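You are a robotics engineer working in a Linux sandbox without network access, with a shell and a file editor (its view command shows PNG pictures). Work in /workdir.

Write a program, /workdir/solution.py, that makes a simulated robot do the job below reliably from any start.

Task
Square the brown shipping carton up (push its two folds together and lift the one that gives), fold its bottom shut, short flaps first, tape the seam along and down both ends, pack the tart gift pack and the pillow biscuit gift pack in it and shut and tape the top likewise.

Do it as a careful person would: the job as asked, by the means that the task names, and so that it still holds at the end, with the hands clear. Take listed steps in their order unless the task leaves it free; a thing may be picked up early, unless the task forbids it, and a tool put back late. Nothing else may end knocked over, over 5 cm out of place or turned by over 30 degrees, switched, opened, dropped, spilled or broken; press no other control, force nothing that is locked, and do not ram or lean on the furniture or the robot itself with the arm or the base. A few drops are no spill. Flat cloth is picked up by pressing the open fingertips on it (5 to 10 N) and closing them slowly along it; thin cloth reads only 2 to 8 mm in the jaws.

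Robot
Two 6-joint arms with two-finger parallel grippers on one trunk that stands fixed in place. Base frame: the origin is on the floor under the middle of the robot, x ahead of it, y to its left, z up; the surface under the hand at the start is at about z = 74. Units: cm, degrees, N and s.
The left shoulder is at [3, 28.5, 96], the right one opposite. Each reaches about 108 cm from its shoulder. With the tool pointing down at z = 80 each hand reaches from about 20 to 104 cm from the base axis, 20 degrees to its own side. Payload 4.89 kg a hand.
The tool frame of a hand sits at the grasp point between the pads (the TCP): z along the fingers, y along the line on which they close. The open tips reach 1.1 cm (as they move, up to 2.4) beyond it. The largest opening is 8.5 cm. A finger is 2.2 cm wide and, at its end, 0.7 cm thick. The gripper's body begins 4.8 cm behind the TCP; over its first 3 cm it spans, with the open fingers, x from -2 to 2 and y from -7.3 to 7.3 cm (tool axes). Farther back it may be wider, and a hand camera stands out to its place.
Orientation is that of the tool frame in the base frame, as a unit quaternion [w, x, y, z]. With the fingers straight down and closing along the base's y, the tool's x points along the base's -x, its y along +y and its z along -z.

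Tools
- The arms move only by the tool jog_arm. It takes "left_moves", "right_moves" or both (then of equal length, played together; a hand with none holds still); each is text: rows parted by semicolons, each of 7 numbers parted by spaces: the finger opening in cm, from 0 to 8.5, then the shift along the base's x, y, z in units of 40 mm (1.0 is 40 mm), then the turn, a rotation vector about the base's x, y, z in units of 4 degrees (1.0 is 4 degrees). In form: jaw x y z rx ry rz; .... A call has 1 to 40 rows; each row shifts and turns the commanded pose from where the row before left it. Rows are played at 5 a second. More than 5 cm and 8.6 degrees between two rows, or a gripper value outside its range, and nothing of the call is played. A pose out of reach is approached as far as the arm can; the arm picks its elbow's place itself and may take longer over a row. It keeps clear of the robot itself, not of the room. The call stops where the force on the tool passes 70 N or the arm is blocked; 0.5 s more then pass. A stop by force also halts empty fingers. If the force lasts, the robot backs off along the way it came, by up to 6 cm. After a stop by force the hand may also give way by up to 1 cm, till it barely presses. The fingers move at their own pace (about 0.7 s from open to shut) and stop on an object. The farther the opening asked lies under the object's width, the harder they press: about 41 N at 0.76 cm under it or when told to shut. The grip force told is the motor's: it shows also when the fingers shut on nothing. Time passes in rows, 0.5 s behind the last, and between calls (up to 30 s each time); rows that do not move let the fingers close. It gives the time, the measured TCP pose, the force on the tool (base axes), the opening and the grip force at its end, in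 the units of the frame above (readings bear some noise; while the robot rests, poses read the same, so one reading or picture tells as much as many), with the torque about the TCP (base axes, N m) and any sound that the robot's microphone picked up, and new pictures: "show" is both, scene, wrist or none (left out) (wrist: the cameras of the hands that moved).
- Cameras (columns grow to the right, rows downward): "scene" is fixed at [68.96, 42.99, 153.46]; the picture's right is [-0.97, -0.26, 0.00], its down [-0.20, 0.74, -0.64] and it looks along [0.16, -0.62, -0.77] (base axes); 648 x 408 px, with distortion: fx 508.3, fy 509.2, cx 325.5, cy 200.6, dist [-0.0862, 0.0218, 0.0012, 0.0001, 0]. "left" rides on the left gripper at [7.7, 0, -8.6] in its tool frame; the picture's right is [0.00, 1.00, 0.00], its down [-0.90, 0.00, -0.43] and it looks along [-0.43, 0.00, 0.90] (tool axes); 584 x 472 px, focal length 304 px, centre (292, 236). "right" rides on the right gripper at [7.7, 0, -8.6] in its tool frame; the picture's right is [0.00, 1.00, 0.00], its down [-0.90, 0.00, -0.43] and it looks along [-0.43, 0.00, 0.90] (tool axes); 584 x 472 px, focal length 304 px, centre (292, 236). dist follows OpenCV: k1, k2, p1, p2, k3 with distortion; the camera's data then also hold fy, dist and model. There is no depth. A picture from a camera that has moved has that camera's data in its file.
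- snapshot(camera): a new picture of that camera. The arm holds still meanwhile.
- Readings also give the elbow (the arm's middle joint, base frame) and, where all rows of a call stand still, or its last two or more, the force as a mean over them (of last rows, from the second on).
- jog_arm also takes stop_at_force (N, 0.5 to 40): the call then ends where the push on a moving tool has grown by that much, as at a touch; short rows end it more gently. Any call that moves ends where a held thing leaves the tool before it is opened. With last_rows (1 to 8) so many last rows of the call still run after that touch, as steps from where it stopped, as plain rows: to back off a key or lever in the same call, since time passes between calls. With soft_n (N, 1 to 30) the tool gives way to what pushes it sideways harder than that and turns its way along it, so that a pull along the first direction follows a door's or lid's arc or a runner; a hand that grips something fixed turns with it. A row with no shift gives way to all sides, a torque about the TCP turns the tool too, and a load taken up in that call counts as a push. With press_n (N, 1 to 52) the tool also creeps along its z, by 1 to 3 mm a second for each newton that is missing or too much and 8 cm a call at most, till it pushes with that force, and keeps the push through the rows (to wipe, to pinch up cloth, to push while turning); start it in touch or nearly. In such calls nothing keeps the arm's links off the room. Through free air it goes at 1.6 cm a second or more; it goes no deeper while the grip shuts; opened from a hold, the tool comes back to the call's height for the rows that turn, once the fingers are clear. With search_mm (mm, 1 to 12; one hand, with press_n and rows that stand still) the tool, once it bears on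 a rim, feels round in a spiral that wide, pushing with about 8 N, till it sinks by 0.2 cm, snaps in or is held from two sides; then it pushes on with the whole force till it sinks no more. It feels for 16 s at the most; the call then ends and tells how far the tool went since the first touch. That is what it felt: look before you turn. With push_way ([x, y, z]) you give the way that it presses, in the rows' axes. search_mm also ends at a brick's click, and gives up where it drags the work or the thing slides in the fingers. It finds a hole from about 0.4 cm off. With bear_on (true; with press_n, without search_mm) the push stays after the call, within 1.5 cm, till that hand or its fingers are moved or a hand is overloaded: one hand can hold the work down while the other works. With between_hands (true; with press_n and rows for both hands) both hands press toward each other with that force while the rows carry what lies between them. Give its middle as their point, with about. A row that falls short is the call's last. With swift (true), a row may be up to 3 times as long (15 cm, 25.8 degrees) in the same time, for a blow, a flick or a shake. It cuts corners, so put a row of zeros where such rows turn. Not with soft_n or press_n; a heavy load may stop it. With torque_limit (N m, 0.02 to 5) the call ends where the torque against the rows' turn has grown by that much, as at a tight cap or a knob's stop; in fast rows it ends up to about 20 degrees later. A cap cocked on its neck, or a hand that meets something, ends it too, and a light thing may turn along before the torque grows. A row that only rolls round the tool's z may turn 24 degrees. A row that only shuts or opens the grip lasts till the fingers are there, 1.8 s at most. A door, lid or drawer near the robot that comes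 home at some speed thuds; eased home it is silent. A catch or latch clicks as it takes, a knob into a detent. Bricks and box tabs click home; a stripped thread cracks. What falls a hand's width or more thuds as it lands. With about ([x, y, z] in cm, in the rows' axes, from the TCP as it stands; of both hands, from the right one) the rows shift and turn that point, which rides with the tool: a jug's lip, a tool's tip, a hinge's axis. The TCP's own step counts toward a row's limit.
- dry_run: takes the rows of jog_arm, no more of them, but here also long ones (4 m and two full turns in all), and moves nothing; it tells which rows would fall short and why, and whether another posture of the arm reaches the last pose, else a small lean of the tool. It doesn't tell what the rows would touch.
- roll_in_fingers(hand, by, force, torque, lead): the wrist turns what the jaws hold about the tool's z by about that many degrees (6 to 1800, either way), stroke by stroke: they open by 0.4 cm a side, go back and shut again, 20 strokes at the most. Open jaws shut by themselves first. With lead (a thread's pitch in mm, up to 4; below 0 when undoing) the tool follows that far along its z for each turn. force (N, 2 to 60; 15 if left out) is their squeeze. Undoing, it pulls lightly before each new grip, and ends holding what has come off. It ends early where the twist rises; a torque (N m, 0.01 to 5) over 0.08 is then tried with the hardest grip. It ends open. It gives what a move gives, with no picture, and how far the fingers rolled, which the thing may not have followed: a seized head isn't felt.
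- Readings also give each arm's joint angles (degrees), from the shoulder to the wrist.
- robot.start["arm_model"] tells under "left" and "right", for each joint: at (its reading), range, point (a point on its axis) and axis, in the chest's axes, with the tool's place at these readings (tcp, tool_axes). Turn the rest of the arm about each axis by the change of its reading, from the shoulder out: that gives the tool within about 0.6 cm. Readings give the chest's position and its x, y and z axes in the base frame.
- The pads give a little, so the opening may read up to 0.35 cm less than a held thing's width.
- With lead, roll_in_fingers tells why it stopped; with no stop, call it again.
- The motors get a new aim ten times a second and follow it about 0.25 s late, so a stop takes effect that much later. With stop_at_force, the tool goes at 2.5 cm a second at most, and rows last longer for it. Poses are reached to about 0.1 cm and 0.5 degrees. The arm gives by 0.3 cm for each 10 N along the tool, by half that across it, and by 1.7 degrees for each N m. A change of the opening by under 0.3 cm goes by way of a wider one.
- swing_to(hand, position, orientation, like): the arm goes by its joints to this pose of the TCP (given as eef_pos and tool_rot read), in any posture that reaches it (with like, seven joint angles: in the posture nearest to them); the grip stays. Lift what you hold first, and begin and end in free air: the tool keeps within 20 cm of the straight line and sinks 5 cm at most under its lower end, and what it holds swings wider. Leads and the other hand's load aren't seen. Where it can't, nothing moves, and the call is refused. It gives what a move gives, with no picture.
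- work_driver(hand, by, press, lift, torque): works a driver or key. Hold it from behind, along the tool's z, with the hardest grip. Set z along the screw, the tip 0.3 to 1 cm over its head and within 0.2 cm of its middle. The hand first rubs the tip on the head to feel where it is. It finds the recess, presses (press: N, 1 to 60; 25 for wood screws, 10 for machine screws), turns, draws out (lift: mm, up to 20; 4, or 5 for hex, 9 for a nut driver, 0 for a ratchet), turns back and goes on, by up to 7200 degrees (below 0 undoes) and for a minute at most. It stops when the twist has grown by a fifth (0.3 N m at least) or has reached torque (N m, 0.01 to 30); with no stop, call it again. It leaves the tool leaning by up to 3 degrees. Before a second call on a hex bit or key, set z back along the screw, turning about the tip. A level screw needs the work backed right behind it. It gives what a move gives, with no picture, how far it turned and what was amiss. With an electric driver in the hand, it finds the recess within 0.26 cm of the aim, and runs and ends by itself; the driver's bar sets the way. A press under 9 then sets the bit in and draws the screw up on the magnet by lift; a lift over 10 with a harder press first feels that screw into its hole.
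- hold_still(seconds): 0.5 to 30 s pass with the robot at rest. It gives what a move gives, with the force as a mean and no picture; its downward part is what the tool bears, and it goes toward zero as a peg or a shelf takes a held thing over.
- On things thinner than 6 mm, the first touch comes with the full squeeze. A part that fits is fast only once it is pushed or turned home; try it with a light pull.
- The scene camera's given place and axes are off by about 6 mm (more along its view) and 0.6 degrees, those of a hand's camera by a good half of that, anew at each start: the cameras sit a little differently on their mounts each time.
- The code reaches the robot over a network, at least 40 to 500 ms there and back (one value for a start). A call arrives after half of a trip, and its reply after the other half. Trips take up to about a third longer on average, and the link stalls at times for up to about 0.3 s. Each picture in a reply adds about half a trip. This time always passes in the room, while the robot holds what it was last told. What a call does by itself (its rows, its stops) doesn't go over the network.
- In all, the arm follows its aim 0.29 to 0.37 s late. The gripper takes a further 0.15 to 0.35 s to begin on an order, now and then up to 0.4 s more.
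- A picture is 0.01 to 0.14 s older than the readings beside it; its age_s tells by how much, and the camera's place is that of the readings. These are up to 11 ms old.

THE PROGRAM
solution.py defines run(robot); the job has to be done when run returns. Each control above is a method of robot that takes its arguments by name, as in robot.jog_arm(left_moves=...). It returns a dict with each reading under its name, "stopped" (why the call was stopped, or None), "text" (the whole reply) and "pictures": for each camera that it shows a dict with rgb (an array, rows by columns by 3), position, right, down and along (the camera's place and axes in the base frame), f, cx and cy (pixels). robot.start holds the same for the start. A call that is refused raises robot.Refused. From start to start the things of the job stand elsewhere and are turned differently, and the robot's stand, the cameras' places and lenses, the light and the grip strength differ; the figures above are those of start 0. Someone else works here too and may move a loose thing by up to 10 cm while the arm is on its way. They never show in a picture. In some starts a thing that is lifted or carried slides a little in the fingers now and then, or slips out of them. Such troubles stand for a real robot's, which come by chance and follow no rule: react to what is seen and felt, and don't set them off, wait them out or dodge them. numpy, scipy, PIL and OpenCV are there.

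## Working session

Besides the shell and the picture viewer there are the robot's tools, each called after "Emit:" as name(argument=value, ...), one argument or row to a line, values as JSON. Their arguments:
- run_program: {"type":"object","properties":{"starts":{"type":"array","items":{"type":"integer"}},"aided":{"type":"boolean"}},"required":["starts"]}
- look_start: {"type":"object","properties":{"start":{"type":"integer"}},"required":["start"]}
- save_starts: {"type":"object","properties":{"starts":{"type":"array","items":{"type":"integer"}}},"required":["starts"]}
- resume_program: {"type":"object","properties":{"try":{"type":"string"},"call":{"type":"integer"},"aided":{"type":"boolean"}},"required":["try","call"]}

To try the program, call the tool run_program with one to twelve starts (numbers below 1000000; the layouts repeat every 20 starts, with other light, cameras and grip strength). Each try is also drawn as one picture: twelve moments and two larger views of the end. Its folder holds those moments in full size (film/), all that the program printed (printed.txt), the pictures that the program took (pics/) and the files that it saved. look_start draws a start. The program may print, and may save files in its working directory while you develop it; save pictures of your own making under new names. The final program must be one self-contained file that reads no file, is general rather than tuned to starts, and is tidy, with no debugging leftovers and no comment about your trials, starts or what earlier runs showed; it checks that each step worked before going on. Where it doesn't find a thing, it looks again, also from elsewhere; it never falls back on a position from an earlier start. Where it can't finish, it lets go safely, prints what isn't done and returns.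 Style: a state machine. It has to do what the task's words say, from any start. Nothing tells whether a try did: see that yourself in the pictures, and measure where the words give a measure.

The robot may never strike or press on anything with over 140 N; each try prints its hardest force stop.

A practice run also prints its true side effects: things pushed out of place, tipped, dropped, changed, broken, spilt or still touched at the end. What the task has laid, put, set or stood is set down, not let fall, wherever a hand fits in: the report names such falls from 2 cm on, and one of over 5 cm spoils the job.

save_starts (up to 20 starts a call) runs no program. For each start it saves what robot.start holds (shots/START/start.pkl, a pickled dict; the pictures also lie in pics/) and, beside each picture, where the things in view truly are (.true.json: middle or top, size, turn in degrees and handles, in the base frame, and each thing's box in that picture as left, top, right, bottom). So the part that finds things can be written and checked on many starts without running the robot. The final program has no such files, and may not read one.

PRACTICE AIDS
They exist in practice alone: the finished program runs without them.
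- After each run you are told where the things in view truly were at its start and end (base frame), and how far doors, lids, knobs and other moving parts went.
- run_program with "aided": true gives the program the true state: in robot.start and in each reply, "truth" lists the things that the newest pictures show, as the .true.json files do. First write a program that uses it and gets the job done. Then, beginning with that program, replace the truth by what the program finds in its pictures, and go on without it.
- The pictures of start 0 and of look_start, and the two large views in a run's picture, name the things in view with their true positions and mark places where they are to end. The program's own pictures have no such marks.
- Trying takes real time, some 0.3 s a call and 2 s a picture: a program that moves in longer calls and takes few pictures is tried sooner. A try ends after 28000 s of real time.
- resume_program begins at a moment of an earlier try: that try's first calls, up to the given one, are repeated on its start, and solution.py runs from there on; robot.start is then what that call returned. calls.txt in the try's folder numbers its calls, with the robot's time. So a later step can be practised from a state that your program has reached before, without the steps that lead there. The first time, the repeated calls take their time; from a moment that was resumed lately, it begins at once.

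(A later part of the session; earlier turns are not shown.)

```bash
cd /workdir && sed -n 1,520p solution.py
```

```text
import collections
import itertools

import cv2
import numpy as np
from scipy import linalg, ndimage
from scipy.spatial.transform import Rotation

# ---------------------------------------------------------------- sizes (cm)

TABLE = 74.0                        # height of the table top
TABLE_SIZE = np.array([68.0, 82.0])
LONG, SHORT = 20.0, 14.0            # the carton's walls, from fold to fold
BOARD = 0.35
FLAP = 7.15
LONG_HINGE, SHORT_HINGE = 5.05, 4.65    # the flaps' creases, from the middle of the walls
FLAT = 15                           # with its walls at fewer degrees than this the carton counts as flat
PACK = np.array([12.5, 5.6, 3.8])
ROLLER = 1.35                       # radius of the tape gun's roller
HANDLE = 2.2                        # thickness of its handle
TAPE_WIDTH = 4.8
TAPE_END = 4.8                      # how far the tape goes down each end
FINGER = 1.1                        # half the width of a finger


# ---------------------------------------------------------------- geometry

X, Y, Z = np.eye(3)
HANDS = ("left", "right")
SIDE = {"left": 1, "right": -1}


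def vec(*values):
    return np.array(values, float)


def unit(v):
    return np.asarray(v, float) / np.linalg.norm(v)


def sin(degrees):
    return np.sin(np.radians(degrees))


def cos(degrees):
    return np.cos(np.radians(degrees))


def wrap(degrees, period=360.0):
    return (degrees + period / 2) % period - period / 2


def shift(*v):
    """A pose (4 x 4) that only shifts."""
    m = np.eye(4)
    m[:3, 3] = v[0] if len(v) == 1 else v
    return m


def turn(axis, degrees):
    """A pose that only turns about a unit axis."""
    x, y, z = axis
    cross = np.array([[0, -z, y], [z, 0, -x], [-y, x, 0]])
    m = np.eye(4)
    m[:3, :3] += sin(degrees) * cross + (1 - cos(degrees)) * cross @ cross
    return m


def facing(z, x):
    """The turn whose z axis is z and whose x axis is as near to x as can be."""
    z = unit(z)
    x = unit(x - z * np.dot(x, z))
    m = np.eye(4)
    m[:3, :3] = np.stack([x, np.cross(z, x), z], 1)
    return m


def level(x, y, z, yaw):
    return shift(x, y, z) @ turn(Z, yaw)


def place(pose, points):
    return np.asarray(points, float) @ pose[:3, :3].T + pose[:3, 3]


def inverse(pose):
    return np.linalg.inv(pose)


def heading(pose):
    return np.degrees(np.arctan2(pose[1, 0], pose[0, 0]))


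def between(a, b):
    """Shift and rotation vector (degrees) that lead from pose a to pose b."""
    return b[:3, 3] - a[:3, 3], np.degrees(Rotation.from_matrix(b[:3, :3] @ a[:3, :3].T).as_rotvec())


def blend(a, b, part):
    d, w = between(a, b)
    m = a.copy()
    m[:3, :3] = Rotation.from_rotvec(np.radians(w * part)).as_matrix() @ a[:3, :3]
    m[:3, 3] += d * part
    return m


def steps(first, last, longest):
    """Evenly spaced values after first, up to and including last."""
    return np.linspace(first, last, max(1, int(np.ceil(abs(last - first) / longest - 1e-6))) + 1)[1:]


def lean(toward, degrees, camera):
    """The turn of a tool that points down, its body leaning toward a level direction."""
    return facing(-Z * cos(degrees) - unit(toward) * sin(degrees), camera)


def tip_reach(jaw):
    """How far the fingertips stand beyond the tool's centre point."""
    return float(np.interp(jaw, [0, 2, 4, 5, 6, 7, 8.5], [2.36, 2.35, 2.2, 2.08, 1.9, 1.65, 1.12]))


def tip(point, orientation, jaw, x=0.0, y=0.0):
    """The tool pose that puts the spot (x, y) of the fingertips' end on a point."""
    return shift(point) @ orientation @ shift(-x, -y, -tip_reach(jaw))


def each(poses):
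    """A list of {hand: pose} as {hand: list of poses}."""
    return {hand: [p[hand] for p in poses] for hand in poses[0]}


def raised(poses, by):
    return {hand: shift(0, 0, by) @ pose for hand, pose in poses.items()}


# ---------------------------------------------------------------- the two arms

FOLDED_ELBOW, FOLDED_WRIST = 158, 148     # beyond these angles an arm meets itself
JOINT_RADIUS = 7.0
HAND_POINTS = vec((0, 5.5, -5), (0, -5.5, -5), (8, 0, -10), (-4, 0, -10), (0, 0, -14), (0, 0, -20))


class Trouble(Exception):
    """A step did not work."""


class Dropped(Trouble):
    """A held thing has left the fingers."""


class Moved(Trouble):
    """A thing is no longer where it was seen."""


class Arm:
    """One arm's chain of joints, to foresee what it can reach."""

    def __init__(self, model, chest):
        self.at = np.array(model["at"], float)
        self.low, self.high = np.array(model["range"], float).T
        self.points = np.array(model["point"], float) + chest
        self.axes = np.array(model["axis"], float)
        self.tool = shift(np.array(model["tcp"]) + chest)
        self.tool[:3, :3] = np.array(model["tool_axes"]).T

    def forward(self, angles):
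        """The tool's pose, and a point on each joint's axis and that axis."""
        m, points, axes = np.eye(4), [], []
        for point, axis, by in zip(self.points, self.axes, angles - self.at):
            points.append(place(m, point))
            axes.append(m[:3, :3] @ axis)
            m = m @ shift(point) @ turn(axis, by) @ shift(-point)
        return m @ self.tool, np.array(points), np.array(axes)

    def solve(self, goal):
        """Joint angles for a tool pose in the arm's usual posture, and by how much they miss it."""
        angles = self.at.copy()
        for _ in range(60):
            pose, points, axes = self.forward(angles)
            d, w = between(pose, goal)
            miss = np.r_[d, 20 * np.radians(w)]
            if np.linalg.norm(miss) < 0.05:
                break
            slope = np.vstack([np.cross(axes, pose[:3, 3] - points).T, 20 * axes.T])
            step = np.degrees(np.linalg.solve(slope.T @ slope + np.eye(len(angles)), slope.T @ miss))
            angles += step * min(1, 12 / np.abs(step[:-1]).max())
            angles[:-1] = np.clip(angles[:-1], self.low[:-1], self.high[:-1])
        angles[-1] = wrap(angles[-1])
        return angles, np.linalg.norm(miss)

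    def spare(self, goal):
        """Degrees left to the nearest joint stop or to a stretched elbow; below 0 if out of reach."""
        angles, miss = self.solve(goal)
        room = np.minimum(angles - self.low, self.high - angles)
        room[3] = min(angles[3] - 14, FOLDED_ELBOW - angles[3])
        room[5] = FOLDED_WRIST - angles[5]
        return -miss if miss > 0.1 else room[self.high > self.low].min()

    def rightmost(self, goal):
        """The least y that the arm's joints take up."""
        return self.forward(self.solve(goal)[0])[1][:, 1].min() - JOINT_RADIUS

    def within_reach(self, pose):
        """The pose, leant and then drawn toward the shoulder as far as it takes to keep the elbow bent."""
        inward = unit((self.points[0] - pose[:3, 3]) * [1, 1, 0])
        for count in range(18):
            angles, miss = self.solve(pose)
            if miss < 0.1 and angles[3] > 25:
                break
            if count < 6:
                pose = shift(pose[:3, 3]) @ turn(np.cross(Z, inward), 4) @ shift(-pose[:3, 3]) @ pose
            else:
                pose = shift(1.5 * inward) @ pose
        return pose


class Rig:
    """Moves the hands through poses and keeps the newest readings."""

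    def __init__(self, robot):
        self.robot = robot
        self.now = robot.start
        self.arms = {h: Arm(self.now["arm_model"][h], vec(*self.now["chest position"])) for h in HANDS}
        self.aim = {h: self.pose(h) for h in HANDS}
        self.jaw = {h: min(8.5, self.width(h)) for h in HANDS}
        self.holds = dict.fromkeys(HANDS)       # what each hand carries
        self.heard = ""

    def pose(self, hand):
        w, x, y, z = self.now[hand + "_tool_rot"]
        m = shift(self.now[hand + "_eef_pos"])
        m[:3, :3] = Rotation.from_quat([x, y, z, w]).as_matrix()
        return m

    def force(self, hand):
        return vec(*self.now.get(hand + "_mean force", self.now[hand + "_wrist_force"]))

    def torque(self, hand):
        """The torque on a tool in its own axes."""
        return vec(*self.now[hand + "_torque"]) @ self.pose(hand)[:3, :3]

    def width(self, hand):
        return float(self.now[hand + "_gripper_width"])

    def move(self, left=None, right=None, jaw=None, step=3.0, swing=6.0, rest=0, **options):
        """Goes through a pose or a list of poses with one hand or both; tells why it stopped, if it did.

        jaw is the opening of the moving hands. step (cm) and swing (degrees) are the longest row;
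        rest rows stand still at the end.
        """
        ways = {h: [w] if isinstance(w, np.ndarray) else list(w)
                for h, w in zip(HANDS, (left, right)) if w is not None}
        if jaw is not None:
            self.jaw.update(dict.fromkeys(ways, float(np.clip(jaw, 0, 8.5))))
        at = {h: self.aim[h] for h in ways}
        rows = []
        for i in range(max(len(w) for w in ways.values())):
            to = {h: w[min(i, len(w) - 1)] for h, w in ways.items()}
            gaps = [between(at[h], to[h]) for h in ways]
            count = max(max(np.linalg.norm(d) / step, np.linalg.norm(w) / swing) for d, w in gaps)
            parts = steps(0, 1, 1 / max(count, 1))
            rows += [{h: blend(at[h], to[h], part) for h in ways} for part in parts]
            at = to
        rows += [at] * rest
        for batch in np.array_split(rows, (len(rows) + 39) // 40):
            stopped = self._play(batch, options)
            if stopped:
                return stopped
        return None

    def _play(self, rows, options):
        moves = {}
        for hand in rows[0]:
            lines = []
            for row in rows:
                d, w = between(self.aim[hand], row[hand])
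                lines.append(" ".join("%.5f" % v for v in (self.jaw[hand], *(d / 4), *(w / 4))))
                self.aim[hand] = row[hand]
            moves[hand + "_moves"] = "; ".join(lines)
        try:
            self.now = self.robot.jog_arm(**moves, **options)
        except self.robot.Refused as refusal:
            self.aim = {h: self.pose(h) for h in HANDS}
            raise Trouble("a move was refused: %s" % refusal)
        self.heard += " ".join(line for line in self.now["text"].split("\n") if line.startswith("heard"))
        stopped = self.now["stopped"] or ("out of reach" if "out of reach" in self.now["text"] else None)
        if stopped:
            self.aim = {h: self.pose(h) for h in HANDS}
        for hand in HANDS:
            told = stopped and "left the tool" in stopped and hand + " hand" in stopped
            if self.holds[hand] and (told or self.width(hand) < self.jaw[hand] + 0.4):
                thing, self.holds[hand] = self.holds[hand], None
                raise Dropped("the %s has left the fingers" % thing)
        return stopped

    def go(self, left=None, right=None, **options):
        """A move that has to get through."""
        stopped = self.move(left, right, **options)
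        if stopped:
            raise Trouble("a move was " + stopped.split(";")[0])

    def way(self, hand, goal, height):
        """Up, across at a height and down again, rolling the way that the wrist's stops allow."""
        start = self.aim[hand]
        roll = self.now[hand + "_joint angles"][-1] - self.arms[hand].solve(goal)[0][-1]
        roll *= -np.sign(self.arms[hand].axes[-1] @ self.arms[hand].tool[:3, 2])
        first, last = (shift(0, 0, max(0, height - p[2, 3])) @ p for p in (start, goal))
        parts = np.linspace(0, 1, 5)
        poses = [blend(first, last @ turn(Z, -roll), t) @ turn(Z, roll * t) for t in parts]
        return [self.arms[hand].within_reach(pose) for pose in poses] + [goal]

    def follow(self, ways, **options):
        """Goes through {hand: poses}; goes on where empty fingers lost touch or a pose on the way was out of reach."""
        for _ in range(5):
            stopped = self.move(**ways, **options)
            if not stopped:
                return
            if "left the tool" not in stopped and "out of reach" not in stopped:
                break
            gaps = sum(np.array([np.linalg.norm((p - self.aim[h]) * [20, 20, 20, 1]) for p in way]) for h, way in ways.items())
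            if gaps[-1] < 1.5 and "out of reach" in stopped:
                return
            first = min(int(np.argmin(gaps)) + ("out of reach" in stopped), len(gaps) - 1)
            ways = {h: way[first:] for h, way in ways.items()}
        raise Trouble("a move was " + stopped.split(";")[0])

    def travel(self, goals, height=0.0, jaw=None):
        self.follow({h: self.way(h, goal, height) for h, goal in goals.items()}, jaw=jaw, step=4.0, swing=8.0)

    def touch(self, hand, goal, force=3.0, step=0.3):
        """Creeps toward a pose; tells whether something was met on the way."""
        return bool(self.move(**{hand: goal}, stop_at_force=force, step=step))

    def grip(self, hands, jaw, rest=6):
        self.move(**{h: self.aim[h] for h in hands}, jaw=jaw, rest=rest)

    def wait(self, seconds):
        self.now = self.robot.hold_still(seconds=seconds)


# ---------------------------------------------------------------- the things' shapes

CORNERS = np.array(list(itertools.product((-1, 1), repeat=3)), float)


class Carton:
    """Four walls and eight flaps.

    The frame sits in the middle of the tube: x along the long walls, z toward the bottom end.
    angle is that between the walls (2 flat, 90 square). flaps[end][wall] is how far a flap is
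    folded in; end 0 is the bottom, walls 0 and 1 are the short ones, 2 and 3 the long ones.
    """

    def __init__(self, pose, angle=90.0, flaps=None):
        self.pose = pose
        self.angle = angle
        self.flaps = np.zeros((2, 4)) if flaps is None else np.array(flaps, float)

    def wall(self, index):
        """A wall's frame in the middle of its board: x along it, y outward, z toward the bottom."""
        along = vec(cos(self.angle), sin(self.angle), 0) * SHORT / 2
        middle = (-X * LONG / 2, X * LONG / 2, -along, along)[index]
        yaw = (self.angle, self.angle + 180, 180, 0)[index]
        return self.pose @ shift(middle) @ turn(Z, yaw) @ shift(0, BOARD / 2, 0)

    def boards(self):
        """The eight corners of each wall and flap, as an array of 12 x 8 x 3."""
        boards = []
        for index in range(4):
            frame = self.wall(index)
            width, hinge = (SHORT, SHORT_HINGE) if index < 2 else (LONG, LONG_HINGE)
            boards.append(place(frame, CORNERS * [width / 2, BOARD / 2, hinge]))
            for end, sign in enumerate((1, -1)):
                flap = frame @ shift(0, 0, sign * hinge) @ turn(X, sign * self.flaps[end, index])
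                boards.append(place(flap @ shift(0, 0, sign * FLAP / 2), CORNERS * [width / 2 - 0.2, BOARD / 2, FLAP / 2]))
        return np.array(boards)

    def posed(self, pose):
        return Carton(pose, self.angle, self.flaps)

    def resting(self, gap=0.0):
        """The same carton, moved up or down till it is that far above the table."""
        return self.posed(shift(0, 0, TABLE + gap - self.boards()[..., 2].min()) @ self.pose)

    def varied(self, values):
        """The carton shifted and turned on the table, with other angles of its walls and flaps."""
        pose = level(*(self.pose[:3, 3] + [values[0], values[1], 0]), values[2]) @ shift(-self.pose[:3, 3]) @ self.pose
        return Carton(pose, self.angle + values[3], self.flaps + values[4:].reshape(2, 4)).resting()

    def doubt(self):
        """How far each value of varied may be off: flaps that stand free are the least sure."""
        if self.angle < FLAT:
            return vec(3, 3, 10, *np.full(9, 0.01))
        ups = self.pose[2, 2] * vec(1, -1)
        flaps = np.where(ups[:, None] > 0.7, 12, np.where(self.flaps > 80, 0.01, 2))
        return vec(3, 3, 10, 2 if abs(ups[0]) > 0.7 else 8, *flaps.ravel())

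    def footing(self):
        """A level frame in the middle of a standing carton, x along the seam and away from the robot."""
        return level(*self.pose[:3, 3], wrap(heading(self.pose), 180))

    def other_shapes(self, end):
        """The shapes that a carton in this place can have while an end is being shut."""
        x, y = self.pose[:2, 3]
        across = self.pose[:3, 1]
        frame = self.footing() if abs(across[2]) > 0.7 else level(x, y, 0, wrap(np.degrees(np.arctan2(-across[0], across[1])), 180))
        folds = [(a, b, 0, 0) for a in (0, 85) for b in (0, 85)] + [(88, 88, a, b) for a in (50, 90) for b in (50, 90)]
        if end == 0:
            return ([lying(x, y, -90, angle) for angle in (2, 45, 85)]
                    + [Carton(frame, 88, [flaps, np.zeros(4)]).resting() for flaps in folds])
        folds += [(a, a, -27, -27) for a in (0, 85)]
        return ([Carton(frame @ turn(Y, by), 90, [np.full(4, 90), np.zeros(4)]).resting() for by in (0, 90, -90)]
                + [Carton(frame @ turn(Y, 180), 90, [np.full(4, 90), flaps]).resting() for flaps in folds])


def lying(x, y, yaw, angle):
    """A carton that lies on a long wall; yaw is the direction of the fold that gives."""
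    return Carton(level(x, y, 0, yaw) @ turn(X, 90), angle).resting()


class Pack:
    """A gift pack; the frame sits in its middle, x along it."""

    def __init__(self, name, pose, size=PACK):
        self.name, self.pose, self.size = name, pose, size

    def shape(self, pose=None):
        return place(self.pose if pose is None else pose, CORNERS[None] * self.size / 2)

    def grip(self, slant, tilt=0):
        """A hand's pose in the pack's frame: just under its top, leaning along it by slant and across it by tilt."""
        return shift(0, 0, self.size[2] / 2 - 0.7) @ turn(X, tilt) @ lean(-X, slant, X)

    def rolled(self):
        """The same pack lying on its other side."""
        size = self.size[[0, 2, 1]]
        return Pack(self.name, shift(0, 0, (size[2] - self.size[2]) / 2) @ self.pose, size)


def disc(x, y, radius, half):
    """A round slab about the z axis, made of crossing solids."""
    return [place(level(x, y, 0, yaw), CORNERS * [radius * cos(7.5), radius * sin(15), half]) for yaw in range(0, 180, 30)]


# The tape gun's frame: the origin in the roller, x along the handle toward the roller, y toward the roll.
GUN_SHAPE = np.array([CORNERS * [6.55, 1.08, 1.0] + [-22.9, 3.18, 0], CORNERS * [6.55, 0.65, 1.45] + [-22.9, 3.18, 0],
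                      *disc(-10.05, 5.95, 5.27, 2.4)])
GUN_MIDDLE = vec(-13.95, 4.9, 0)
GUN_HEIGHT = 2.9
GUN_TORQUE = 0.33       # N m about the grip, while it is held level
GUN_GRIP = shift(-20.3, 3.1, 0) @ facing(X - Z, -X - Z)

# The table's frame is at its near right corner, the leaflet's in the middle of its foot.
TABLE_SHAPE = np.array([(CORNERS + [1, 1, 0]) * [*TABLE_SIZE / 2, 0.01]])
LEAFLET_SHAPE = np.array([place(turn(Y, 27), (CORNERS + Z) * [0.1, 21, 15.4])])
LEAFLET_POINTS = place(turn(Y, 27), [(0, y, z) for y in range(-21, 22, 2) for z in range(0, 31, 2)])


# ---------------------------------------------------------------- fitting shapes to pictures

# A shape is an array of solids, each with eight corners in the order of CORNERS.
EDGES = np.array([(i, j) for i in range(8) for j in range(i + 1, 8) if bin(i ^ j).count("1") == 1])
MOUNT_DOUBT = 0.25          # how far off a hand's camera may sit (cm and degrees)
TABLE_CHROMA, CARD_CHROMA = vec(-0.17, 0.16), vec(0.21, 0.34)


def edge_points(shape):
    """Points spread along all edges of a shape: solids x edges x points x 3."""
    parts = np.linspace(0, 1, 25)[:, None]
    return shape[:, EDGES[:, 0], None] * (1 - parts) + shape[:, EDGES[:, 1], None] * parts


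def nudge(values):
    """A small pose from three shifts and three turns."""
    m = shift(values[:3])
    m[:3, :3] = Rotation.from_rotvec(np.radians(values[3:])).as_matrix()
    return m


def hand_shape(pose, jaw):
    """A rough hull of a gripper and its wrist."""
    def solid(*levels):
        return [(x * half, y, z) for half, near, far, z in levels for x in (-1, 1) for y in (near, far)]

    inner = jaw / 2 - 0.15
    knuckle = (1.6, inner, inner + 3.1, -1.6)
    finger = np.array([solid((1.25, inner, inner + 1.1, tip_reach(jaw) + 0.15), knuckle),
                       solid(knuckle, (2.0, 1.0, 8.2, -6.8))])
    body = [solid((3.4, -7.5, 7.5, -5.6), (4.5, -4.5, 4.5, -30))]
    return place(pose, np.concatenate([finger, finger * [1, -1, 1], body]))


def ramp(value, no, yes):
    return np.clip(2 * (value - no) / (yes - no) - 1, -1, 1)


def chroma(rgb):
    """Two numbers for each pixel that shade does not change: red over green and green over blue."""
    return -np.diff(np.log(cv2.GaussianBlur(rgb, (0, 0), 0.8) + 6), axis=2)


def colour_cast(rgb, cast):
    """A camera's cast, from the table's green; without an earlier one, the green is told by the card's brown beside it."""
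    colours = chroma(rgb)[rgb.max(2) > 60]
    if cast is None:
        def count(colour):
            return np.sum(np.abs(colours[::10] - colour).max(1) < 0.04)

        cast = max(np.mgrid[-0.2:0.21:0.04, -0.2:0.21:0.04].reshape(2, -1).T,
                   key=lambda by: count(TABLE_CHROMA + by) * (count(CARD_CHROMA + by) + 20))
    green = colours[np.linalg.norm(colours - TABLE_CHROMA - cast, axis=1) < 0.12]
    return np.median(green, axis=0) - TABLE_CHROMA if len(green) > 15000 else cast


def colour_marks(rgb, cast):
    """How much each pixel speaks for (1) or against (-1) each colour; black ones say nothing."""
    warm, deep = np.moveaxis(chroma(rgb) - cast, 2, 0)
    light, lowest = rgb.max(2), np.minimum.reduce
    marks = {
        "tart": lowest([ramp(warm, 0.1, 0.26), ramp(warm - deep, 0.0, 0.15)]),
```

```bash
cd /workdir && sed -n 520,925p solution.py
```

```text
        "tart": lowest([ramp(warm, 0.1, 0.26), ramp(warm - deep, 0.0, 0.15)]),
        "pillow": lowest([ramp(deep - 2 * warm, 0.17, 0.37), ramp(deep, 0.42, 0.62), ramp(warm, -0.1, 0.0)]),
        "tape": lowest([ramp(deep, 0.44, 0.6), ramp(warm, 0.17, 0.25), ramp(deep - warm, 0.14, 0.28),
                        ramp(deep - 2 * warm, 0.5, 0.35)]),
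        "blue": lowest([ramp(-warm, 0.15, 0.3), ramp(-deep, 0.08, 0.25)]),
        "table": lowest([ramp(-warm, 0.05, 0.13), ramp(deep - warm, 0.14, 0.28), ramp(deep, 0.0, 0.08)]),
        "paper": lowest([ramp(warm, -0.06, 0.0), ramp(warm + deep, 0.4, 0.25), ramp(light, 70, 120)]),
    }
    marks["carton"] = lowest([ramp(warm, -0.02, 0.09), ramp(warm + deep, 0.24, 0.42), -marks["tart"], -marks["pillow"]])
    marks["gun"] = np.maximum(marks["tape"], marks["blue"])
    black = lowest([ramp(light, 50, 35), ramp(np.hypot(warm, deep), 0.2, 0.1)]).clip(0, 1)
    return {name: mark * (1 - black) for name, mark in marks.items()}


class View:
    """A picture with its camera; what the hands hide says nothing."""

    def __init__(self, picture, hand, hands_shape, cast, mount):
        self.hand, self.cast, self.mount = hand, cast, mount
        self.camera = shift(picture["position"])
        self.camera[:3, :3] = np.array([picture[axis] for axis in ("right", "down", "along")]).T
        self.focus = vec(picture["f"], picture.get("fy", picture["f"]))
        self.centre = vec(picture["cx"], picture["cy"])
        self.bend = np.array(picture.get("dist", np.zeros(5)), float)
        self.rgb = cv2.GaussianBlur(np.asarray(picture["rgb"], np.float32), (0, 0), 0.8)
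        self.size = self.rgb.shape[:2]
        self.clear = 1 - self.cover(hands_shape)
        self.marks = {name: (mark * self.clear).astype(np.float32) for name, mark in colour_marks(self.rgb, cast).items()}

    def pixels(self, points, mount=None):
        """Where points lie in the picture; nan for those beside or behind the camera."""
        seen = place(inverse(self.camera @ nudge(self.mount if mount is None else mount)), points)
        flat = seen[..., :2] / np.where(seen[..., 2:] > 0.8, seen[..., 2:], np.nan)
        square = np.minimum((flat ** 2).sum(-1, keepdims=True), 1.0)
        return flat * (1 + self.bend[0] * square + self.bend[1] * square ** 2) * self.focus + self.centre

    def cover(self, shape):
        """The mask of what a shape covers in the picture."""
        return paint(self.pixels(edge_points(shape)).reshape(len(shape), -1, 2), self.size)

    def sample(self, image, pixels):
        at = np.nan_to_num(pixels, nan=-9.0).astype(np.float32)
        return cv2.remap(image, at[..., 0], at[..., 1], cv2.INTER_LINEAR)

    def colours(self, points):
        """The picture's colours at a grid of points."""
        return self.sample(self.rgb, self.pixels(points))

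    def shows(self, points):
        """The share of some points that lie in the picture, clear of the hands."""
        return self.sample(self.clear, self.pixels(points.reshape(1, -1, 3))).mean()

    def outline(self, shape, mount):
        """The edge points that lie on the shape's outline: their numbers, outward normals and spacing."""
        pixels = self.pixels(edge_points(shape), mount)
        mask = paint(pixels.reshape(len(shape), -1, 2), self.size)
        along = np.gradient(pixels, axis=2).reshape(-1, 2)
        spacing = np.linalg.norm(along, axis=1) + 1e-9
        normals = along[:, ::-1] * [1, -1] / spacing[:, None]
        pixels = pixels.reshape(-1, 2)
        ahead, behind = (self.sample(mask, (pixels + side * 1.4 * normals)[None])[0] for side in (1, -1))
        usable = self.sample(self.clear, (pixels[:, None] + normals[:, None] * vec(-4, 0, 4)[:, None])).min(1) > 0.99
        numbers = np.flatnonzero(usable & (np.abs(ahead - behind) > 0.7))
        return numbers, (normals * np.sign(behind - ahead)[:, None])[numbers], spacing[numbers]

    def border(self, colour, pixels, normals, reach):
        """How far out along each normal the colour ends, and how clearly (0 to 1)."""
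        offsets = np.arange(-reach - 4.0, reach + 5)
        lines = pixels[:, None] + normals[:, None] * offsets[:, None]
        drop = ndimage.correlate1d(self.sample(self.marks[colour], lines), np.r_[np.ones(4), 0, -np.ones(4)] / 4)
        best = np.argmax((drop * (1 - 0.4 * (offsets / reach) ** 2))[:, 4:-4], axis=1) + 4
        rows = np.arange(len(best))
        window = best[:, None] + np.arange(-3, 4)
        contrast = (np.gradient(self.sample(self.rgb, lines), axis=1) ** 2).sum(2) + 1e-3
        pull = (contrast * np.clip(drop, 0.01, None))[rows[:, None], window] ** 2
        return (pull * offsets[window]).sum(1) / pull.sum(1), np.clip(drop[rows, best] - 0.7, 0, 0.8) / 0.8


def paint(solids, size):
    mask = np.zeros(size, np.float32)
    for pixels in solids:
        pixels = pixels[~np.isnan(pixels[:, 0])]
        if len(pixels) > 2:
            cv2.fillConvexPoly(mask, cv2.convexHull((pixels * 8).astype(np.int32)), 1, shift=3)
    return mask


def overlap(views, colour, shapes, against=1.0):
    """For each of many shapes, the sum of what the pixels that it covers say for a colour."""
    total = np.zeros(len(shapes))
    for view in views:
        marks = cv2.resize(view.marks[colour], None, fx=0.25, fy=0.25, interpolation=cv2.INTER_AREA)
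        marks[marks < 0] *= against
        for number, pixels in enumerate((view.pixels(np.asarray(shapes)) - 1.5) / 4):
            total[number] += np.vdot(marks, paint(pixels, marks.shape))
    return total


def search(views, colour, shape, reach, swing, against=0.2):
    """The level move, within reach (cm) and swing (degrees), that lays a shape on the most of a colour."""
    middle = shape.mean((0, 1))

    def move(x, y, yaw):
        return level(*(middle + [x, y, 0]), yaw) @ shift(-middle)

    step = vec(4, 4, 30)
    grid = vec(*itertools.product(*(np.arange(-int(r / s), int(r / s) + 1) for r, s in zip((reach, reach, swing), step))))
    tries = grid * step
    for _ in range(4):
        scores = overlap(views, colour, [place(move(*t), shape) for t in tries], against)
        best = tries[np.argsort(-scores)[:3]]
        step /= 2
        tries = np.unique((best[:, None] + vec(*itertools.product((-1, 0, 1), repeat=3)) * step).reshape(-1, 3), axis=0)
    return move(*best[0])


class Fit:
    """Varies a shape till its outline lies on the border of a colour in all views.

    shape_of turns values into a shape; doubt tells how far each value is likely to be from 0. The
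    cameras' mounts are fitted along; known tells how well they are known already. support is the
    part of the outline that was found, length how much of it was in view (pixels).
    """

    def __init__(self, views, colour, shape_of, doubt, known, reaches=(20, 16, 12, 9, 7, 5, 4, 4, 4)):
        count = len(doubt)
        doubt = np.r_[doubt, np.full(12, MOUNT_DOUBT)]
        prior = linalg.block_diag(np.eye(count), known)
        values = np.zeros(len(doubt))
        for reach in reaches:
            shapes = [shape_of(values[:count] + 0.02 * step) for step in np.eye(count + 1, count, -1) * doubt[:count]]
            points = [edge_points(shape).reshape(-1, 3) for shape in shapes]
            firmness, pull = prior.copy(), -prior @ (values / doubt)
            self.length, found = 1e-6, 0.0
            for view in views:
                own = count + 6 * HANDS.index(view.hand) + np.arange(6)
                mount = view.mount + values[own]
                numbers, normals, spacing = view.outline(shapes[0], mount)
                if len(numbers) == 0:
                    continue
                pixels = [view.pixels(p[numbers], mount) for p in points]
                pixels += [view.pixels(points[0][numbers], mount + 0.02 * step) for step in np.diag(doubt[own])]
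                slope = np.zeros((len(numbers), len(doubt)))
                slope[:, np.r_[:count, own]] = np.nan_to_num(((pixels[1:] - pixels[0]) * normals).sum(2).T / 0.02)
                miss, clarity = view.border(colour, pixels[0], normals, reach)
                blur = np.hypot(1, 0.07 * view.focus[0] / np.linalg.norm(points[0][numbers] - view.camera[:3, 3], axis=1))
                weight = clarity * spacing / (1 + (2.5 * miss / reach / blur) ** 2) / (reach * blur) ** 2
                firmness += slope.T @ (slope * weight[:, None])
                pull += slope.T @ (miss * weight)
                self.length += spacing.sum()
                found += spacing[(clarity > 0.3) & (np.abs(miss) < 2.5 * blur)].sum()
            values += np.linalg.solve(firmness, pull) * doubt
        self.values, self.mounts = values[:count], values[count:]
        self.known = np.linalg.inv(np.linalg.inv(firmness)[count:, count:])
        self.support = found / self.length


# ---------------------------------------------------------------- finding the things

def grid(xs, ys, zs):
    """All points with these coordinates, as rows and columns; one of the three is a single number."""
    return np.squeeze(np.stack(np.meshgrid(xs, ys, zs, indexing="ij"), -1))


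def fit_rigid(views, colour, shape, pose, known):
    """A thing that lies on the table near a pose: its fitted pose and the fit."""
    middle = place(pose, shape.mean((0, 1)))

    def moved(values):
        return level(*(middle + [*values[:2], 0]), values[2]) @ shift(-middle) @ pose

    fit = Fit(views, colour, lambda values: place(moved(values), shape), vec(3, 3, 10), known)
    return moved(fit.values), fit


def slot_depth(views, carton):
    """How dark the slots between the upper flaps of a flat carton are where they should be."""
    points = place(carton.pose, grid(np.arange(-1.5, 1.6, 0.15) + (SHORT - LONG) / 2, 0.5, [-11, -9, -7, 7, 9, 11]))
    profiles = [np.log(view.colours(points).sum(2) + 6).mean(1) for view in views if view.shows(points) > 0.99]
    return sum(np.median(profile) - profile.min() for profile in profiles)


class Eyes:
    """Takes pictures with the hands' cameras and learns their colour casts and mounts as it goes.

    The finders give None for what they do not find within reach (cm) and swing (degrees) of a guess.
    """

    def __init__(self, rig):
        self.rig = rig
        self.casts = dict.fromkeys(HANDS)
        self.mounts = np.zeros(12)
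        self.known = np.eye(12)

    def look(self, hands=HANDS):
        return [self.view(hand, self.rig.robot.snapshot(camera=hand)["pictures"][hand]) for hand in hands]

    def view(self, hand, picture):
        self.casts[hand] = colour_cast(np.asarray(picture["rgb"], np.float32), self.casts[hand])
        hands = np.concatenate([hand_shape(self.rig.pose(h), self.rig.width(h)) for h in HANDS])
        return View(picture, hand, hands, self.casts[hand], self.mounts.reshape(2, 6)[HANDS.index(hand)])

    def find(self, views, colour, shape, guess, reach, swing):
        """The best pose for a shape and how well the views support it."""
        start = search(views, colour, place(guess, shape), reach, swing) @ guess if reach else guess
        pose, fit = fit_rigid(views, colour, shape, start, self.known)
        return pose, fit.support * (fit.length > 100)

    def table(self, views):
        pose, support = self.find(views, "table", TABLE_SHAPE, level(55, -66, TABLE, 0), 24, 0)
        return pose if support > 0.35 else None

    def leaflet(self, views, table):
        pose, support = self.find(views, "paper", LEAFLET_SHAPE, table @ shift(42, 44, 0), 16, 0)
        return pose if support > 0.4 else None

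    def gun(self, views, guess, reach):
        pose, support = self.find(views, "gun", GUN_SHAPE, guess, reach, 180)
        return pose if support > (0.55 if reach else 0.35) else None

    def pack(self, views, guess, reach):
        found = []
        for pack, bonus in ((guess, 0.12), (guess.rolled(), 0.0)):
            pose, support = self.find(views, pack.name, pack.shape(np.eye(4)), pack.pose, reach, 90)
            found += [(support + bonus, Pack(pack.name, pose, pack.size))] * int(support > 0.5)
        return max(found, key=lambda pair: pair[0])[1] if found else None

    def fit_carton(self, views, guess):
        fit = Fit(views, "carton", lambda values: guess.varied(values).boards(), guess.doubt(), self.known)
        values = fit.values.copy()
        values[4:] *= np.abs(values[4:]) > 18       # a flap counts as bent only where that is plain
        return guess.varied(values), fit

    def carton(self, views, guess, end, reach):
        """The carton in the guessed shape, or in another if that suits the views better.

        With its bottom up or down it has the same outline, so there the tape decides.
        """
        def merit(carton, favour=1.0):
            taped = 0
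            if end == 1 and carton.pose[2, 2] > 0.7:
                taped = np.sign(np.median(self.tape_shown(views, carton)["seam"]) - 0.55)
            return taped, favour * overlap(views, "carton", [carton.boards()])[0]

        def sought(carton):
            return carton.posed(search(views, "carton", carton.boards(), reach, 90, against=0.6) @ carton.pose)

        def best(found):
            return max(found, key=lambda pair: (pair[1].support > 0.62, merit(pair[0], 1.015 if pair is found[0] else 1)))

        carton, fit = self.fit_carton(views, guess)
        if fit.support < 0.72:
            carton, fit = best([self.fit_carton(views, sought(guess)), (carton, fit)])
        others = carton.other_shapes(end)
        others = [sought(other) for other in others] if fit.support < 0.72 else [o for o in others if merit(o) > merit(carton)]
        carton, fit = best([(carton, fit)] + [self.fit_carton(views, other) for other in others])
        if fit.support < 0.62 or fit.length < 300:
            return None
        if fit.support > 0.8:
            self.mounts += fit.mounts
            self.known += 0.5 * (fit.known - self.known)
        if carton.angle > FLAT:
            return carton
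        turned = lying(*carton.pose[:2, 3], heading(carton.pose) + 180, carton.angle)
        return max(carton, turned, key=lambda flat: slot_depth(views, flat))

    def held_gun(self, view, guess):
        """The gun's pose, from where the tape on its roller shows across the seam and up."""
        ups, sides = np.arange(-5, 5.01, 0.1), np.arange(-8, 8.01, 0.1)
        marks = colour_marks(view.colours(place(guess, grid(-ups, 0, sides))), view.cast)["tape"]
        marks = ndimage.grey_closing(marks, (11, 1))        # fills the glint on the roller
        stencil = np.where((np.abs(sides[45:-45]) < TAPE_WIDTH / 2) & (ups[25:60, None] > -ROLLER), 1, -1)
        match = cv2.matchTemplate(marks.astype(np.float32), stencil.astype(np.float32), cv2.TM_CCORR) / stencil.size
        row, column = np.unravel_index(match.argmax(), match.shape)
        if match.max() < 0.25:
            return None
        pivot = GUN_GRIP[:3, 3]
        swing = np.degrees(np.arcsin((sides[column] + 3.5) / pivot[0]))
        return guess @ shift(pivot) @ turn(Y, swing) @ shift(-pivot - (ups[row] + 2.5) * X)

    def held_pack(self, view, guess):
        """The pack as it sits between the fingers by now."""
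        def pose(values):
            return guess.pose @ shift(values[0], 0, values[1]) @ turn(Y, values[2]) @ turn(Z, values[3])

        fit = Fit([view], guess.name, lambda values: guess.shape(pose(values)), vec(1, 0.3, 3, 3), self.known,
                  reaches=(50, 40, 30, 20, 14, 9, 6, 5, 5))
        return Pack(guess.name, pose(fit.values), guess.size) if fit.support > 0.35 else None

    @staticmethod
    def in_carton(views, name, carton):
        """How many square cm of a pack's colour show through the open top."""
        points = place(carton.footing(), grid(np.arange(-9, 9.1, 0.25), np.arange(-6, 6.1, 0.25), SHORT_HINGE))
        return max((view.sample(view.marks[name], view.pixels(points)) > 0.5).sum() for view in views) / 16

    @staticmethod
    def tape_shown(views, carton):
        """For spots along the upper strip, face by face: how far their colour is from that of the card beside them."""
        frame = carton.footing() @ shift(0, 0, LONG_HINGE + BOARD / 2)
        across, wall, down = vec(-5, -4, -0.7, 0.7, 4, 5), LONG / 2 + BOARD, [-1.5, -2.5, -3.5]
        faces = {"far end": (X, grid(wall, across, down)), "near end": (-X, grid(-wall, across, down)),
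                 "seam": (Z, grid(np.arange(-9, 10), across, 0).swapaxes(0, 1))}
        shown = {}
        for name, (normal, points) in faces.items():
            points = place(frame, points)
            view = max(views, key=lambda v: unit(v.camera[:3, 3] - points[0, 0]) @ frame[:3, :3] @ normal * v.shows(points))
            colours = np.log(view.colours(points) + 6)
            warmth = colours[..., 0] - colours[..., 2]
            shown[name] = np.abs(warmth[2:4] - np.median(warmth[[0, 1, 4, 5]], axis=0)).ravel()
        return shown


# ---------------------------------------------------------------- guiding the tape gun

GUN_UPRIGHT = facing(-Y, -Z)
GUN_HEADING = -8
END = LONG / 2 + BOARD + ROLLER     # where the roller is on an end wall
FAR_TILT, NEAR_TILT = -30, 66       # the handle's tilt toward the robot at the two ends
WALL_PUSH, SEAM_PUSH = 5.6, 7.5     # N


def swung(gun, about):
    """The lying gun, turned a little about one of its points so that the arm that holds it clears the wall."""
    return gun @ shift(about) @ turn(Z, np.clip(GUN_HEADING - heading(gun), -10, 0)) @ shift(-about)


def taping_grip(gun):
    return swung(gun, GUN_GRIP[:3, 3]) @ GUN_GRIP


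class Roller:
    """Rolls the held tape gun over the carton by feel.

    A spot is (x, z, tilt): the roller's place along the seam and above it, and the handle's tilt.
    """

    def __init__(self, rig, carton):
        self.rig = rig
        self.frame = carton.footing() @ shift(0, 0, LONG_HINGE + BOARD / 2)
        self.grip = GUN_GRIP
        self.off = np.zeros(3)      # by how much the faces were felt elsewhere than they were seen
        self.weight = np.zeros(3)
        self.felt = np.zeros(3)     # the roller's push on the carton

    def hand(self, x, z, tilt):
        return self.frame @ shift(vec(x, 0, z) + self.off) @ turn(Y, -tilt) @ GUN_UPRIGHT @ self.grip

    def pressing(self, spot, push):
        """The hand aimed as far beyond a spot as the arm gives under a push."""
        pose = self.hand(*spot)
        force = self.frame[:3, :3] @ push
        lever = (pose @ inverse(self.grip))[:3, 3] - pose[:3, 3]
        return shift(0.03 * force + 3.6e-4 * np.cross(np.cross(lever, force), lever)) @ pose

    def hover(self, spots, **options):
        self.rig.follow({"right": [self.hand(*spot) for spot in spots]}, **options)

    def press(self, spots, push):
        """Rolls through spots; tells how much of the push is felt at the last."""
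        rig = self.rig
        rig.follow({"right": [self.pressing(spot, push) for spot in spots]}, step=0.5, swing=3, rest=3)
        if "snap" in rig.heard:
            raise Trouble("the tape parted too early")
        self.felt = (self.weight - rig.force("right")) @ self.frame[:3, :3]
        return self.felt @ unit(push)

    def roll(self, spots, push):
        """Rolls through spots and corrects the aim till the push is felt at the last."""
        way, force = unit(push), np.linalg.norm(push)
        give = np.linalg.norm(self.pressing(spots[-1], way)[:3, 3] - self.hand(*spots[-1])[:3, 3])
        for _ in range(10):
            felt = self.press(spots, push)
            spots = spots[-1:]
            self.off += way * 0.7 * give * (force - felt)
            if felt > 0.8 * force:
                return
        raise Trouble("the roller does not meet the carton")

    def roll_off(self, spots, push):
        """Rolls on till the roller runs over an edge; gives the spot where it did."""
        for spot in spots:
            if self.press([spot], push) < 1.5:
                return spot
        raise Trouble("the carton's edge was not felt")

    def along_seam(self, *stops):
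        for first, last in zip(stops, stops[1:]):
            self.roll([(x, ROLLER, np.interp(-x, [-9, 1, 9], [-10, 0, NEAR_TILT])) for x in steps(first, last, 0.5)],
                      -SEAM_PUSH * Z)
            if self.felt[0] < -4.5:
                raise Trouble("the roller is caught")

    def mount(self):
        """Sets the roller on the far end of the long flaps, farther in where it meets their edge; tells where."""
        for x in (9.5, 8.7, 7.9):
            self.hover([(x, 2.2, -10)], step=0.5)
            self.roll([(x, ROLLER, -10)], -SEAM_PUSH * Z)
            if self.felt[0] > -2.6:
                return x
        raise Trouble("the roller does not get onto the long flaps")


# ---------------------------------------------------------------- the job

PACKS = ("tart", "pillow")
SHUTTING = ("shutting and taping the bottom", "shutting and taping the top")
```

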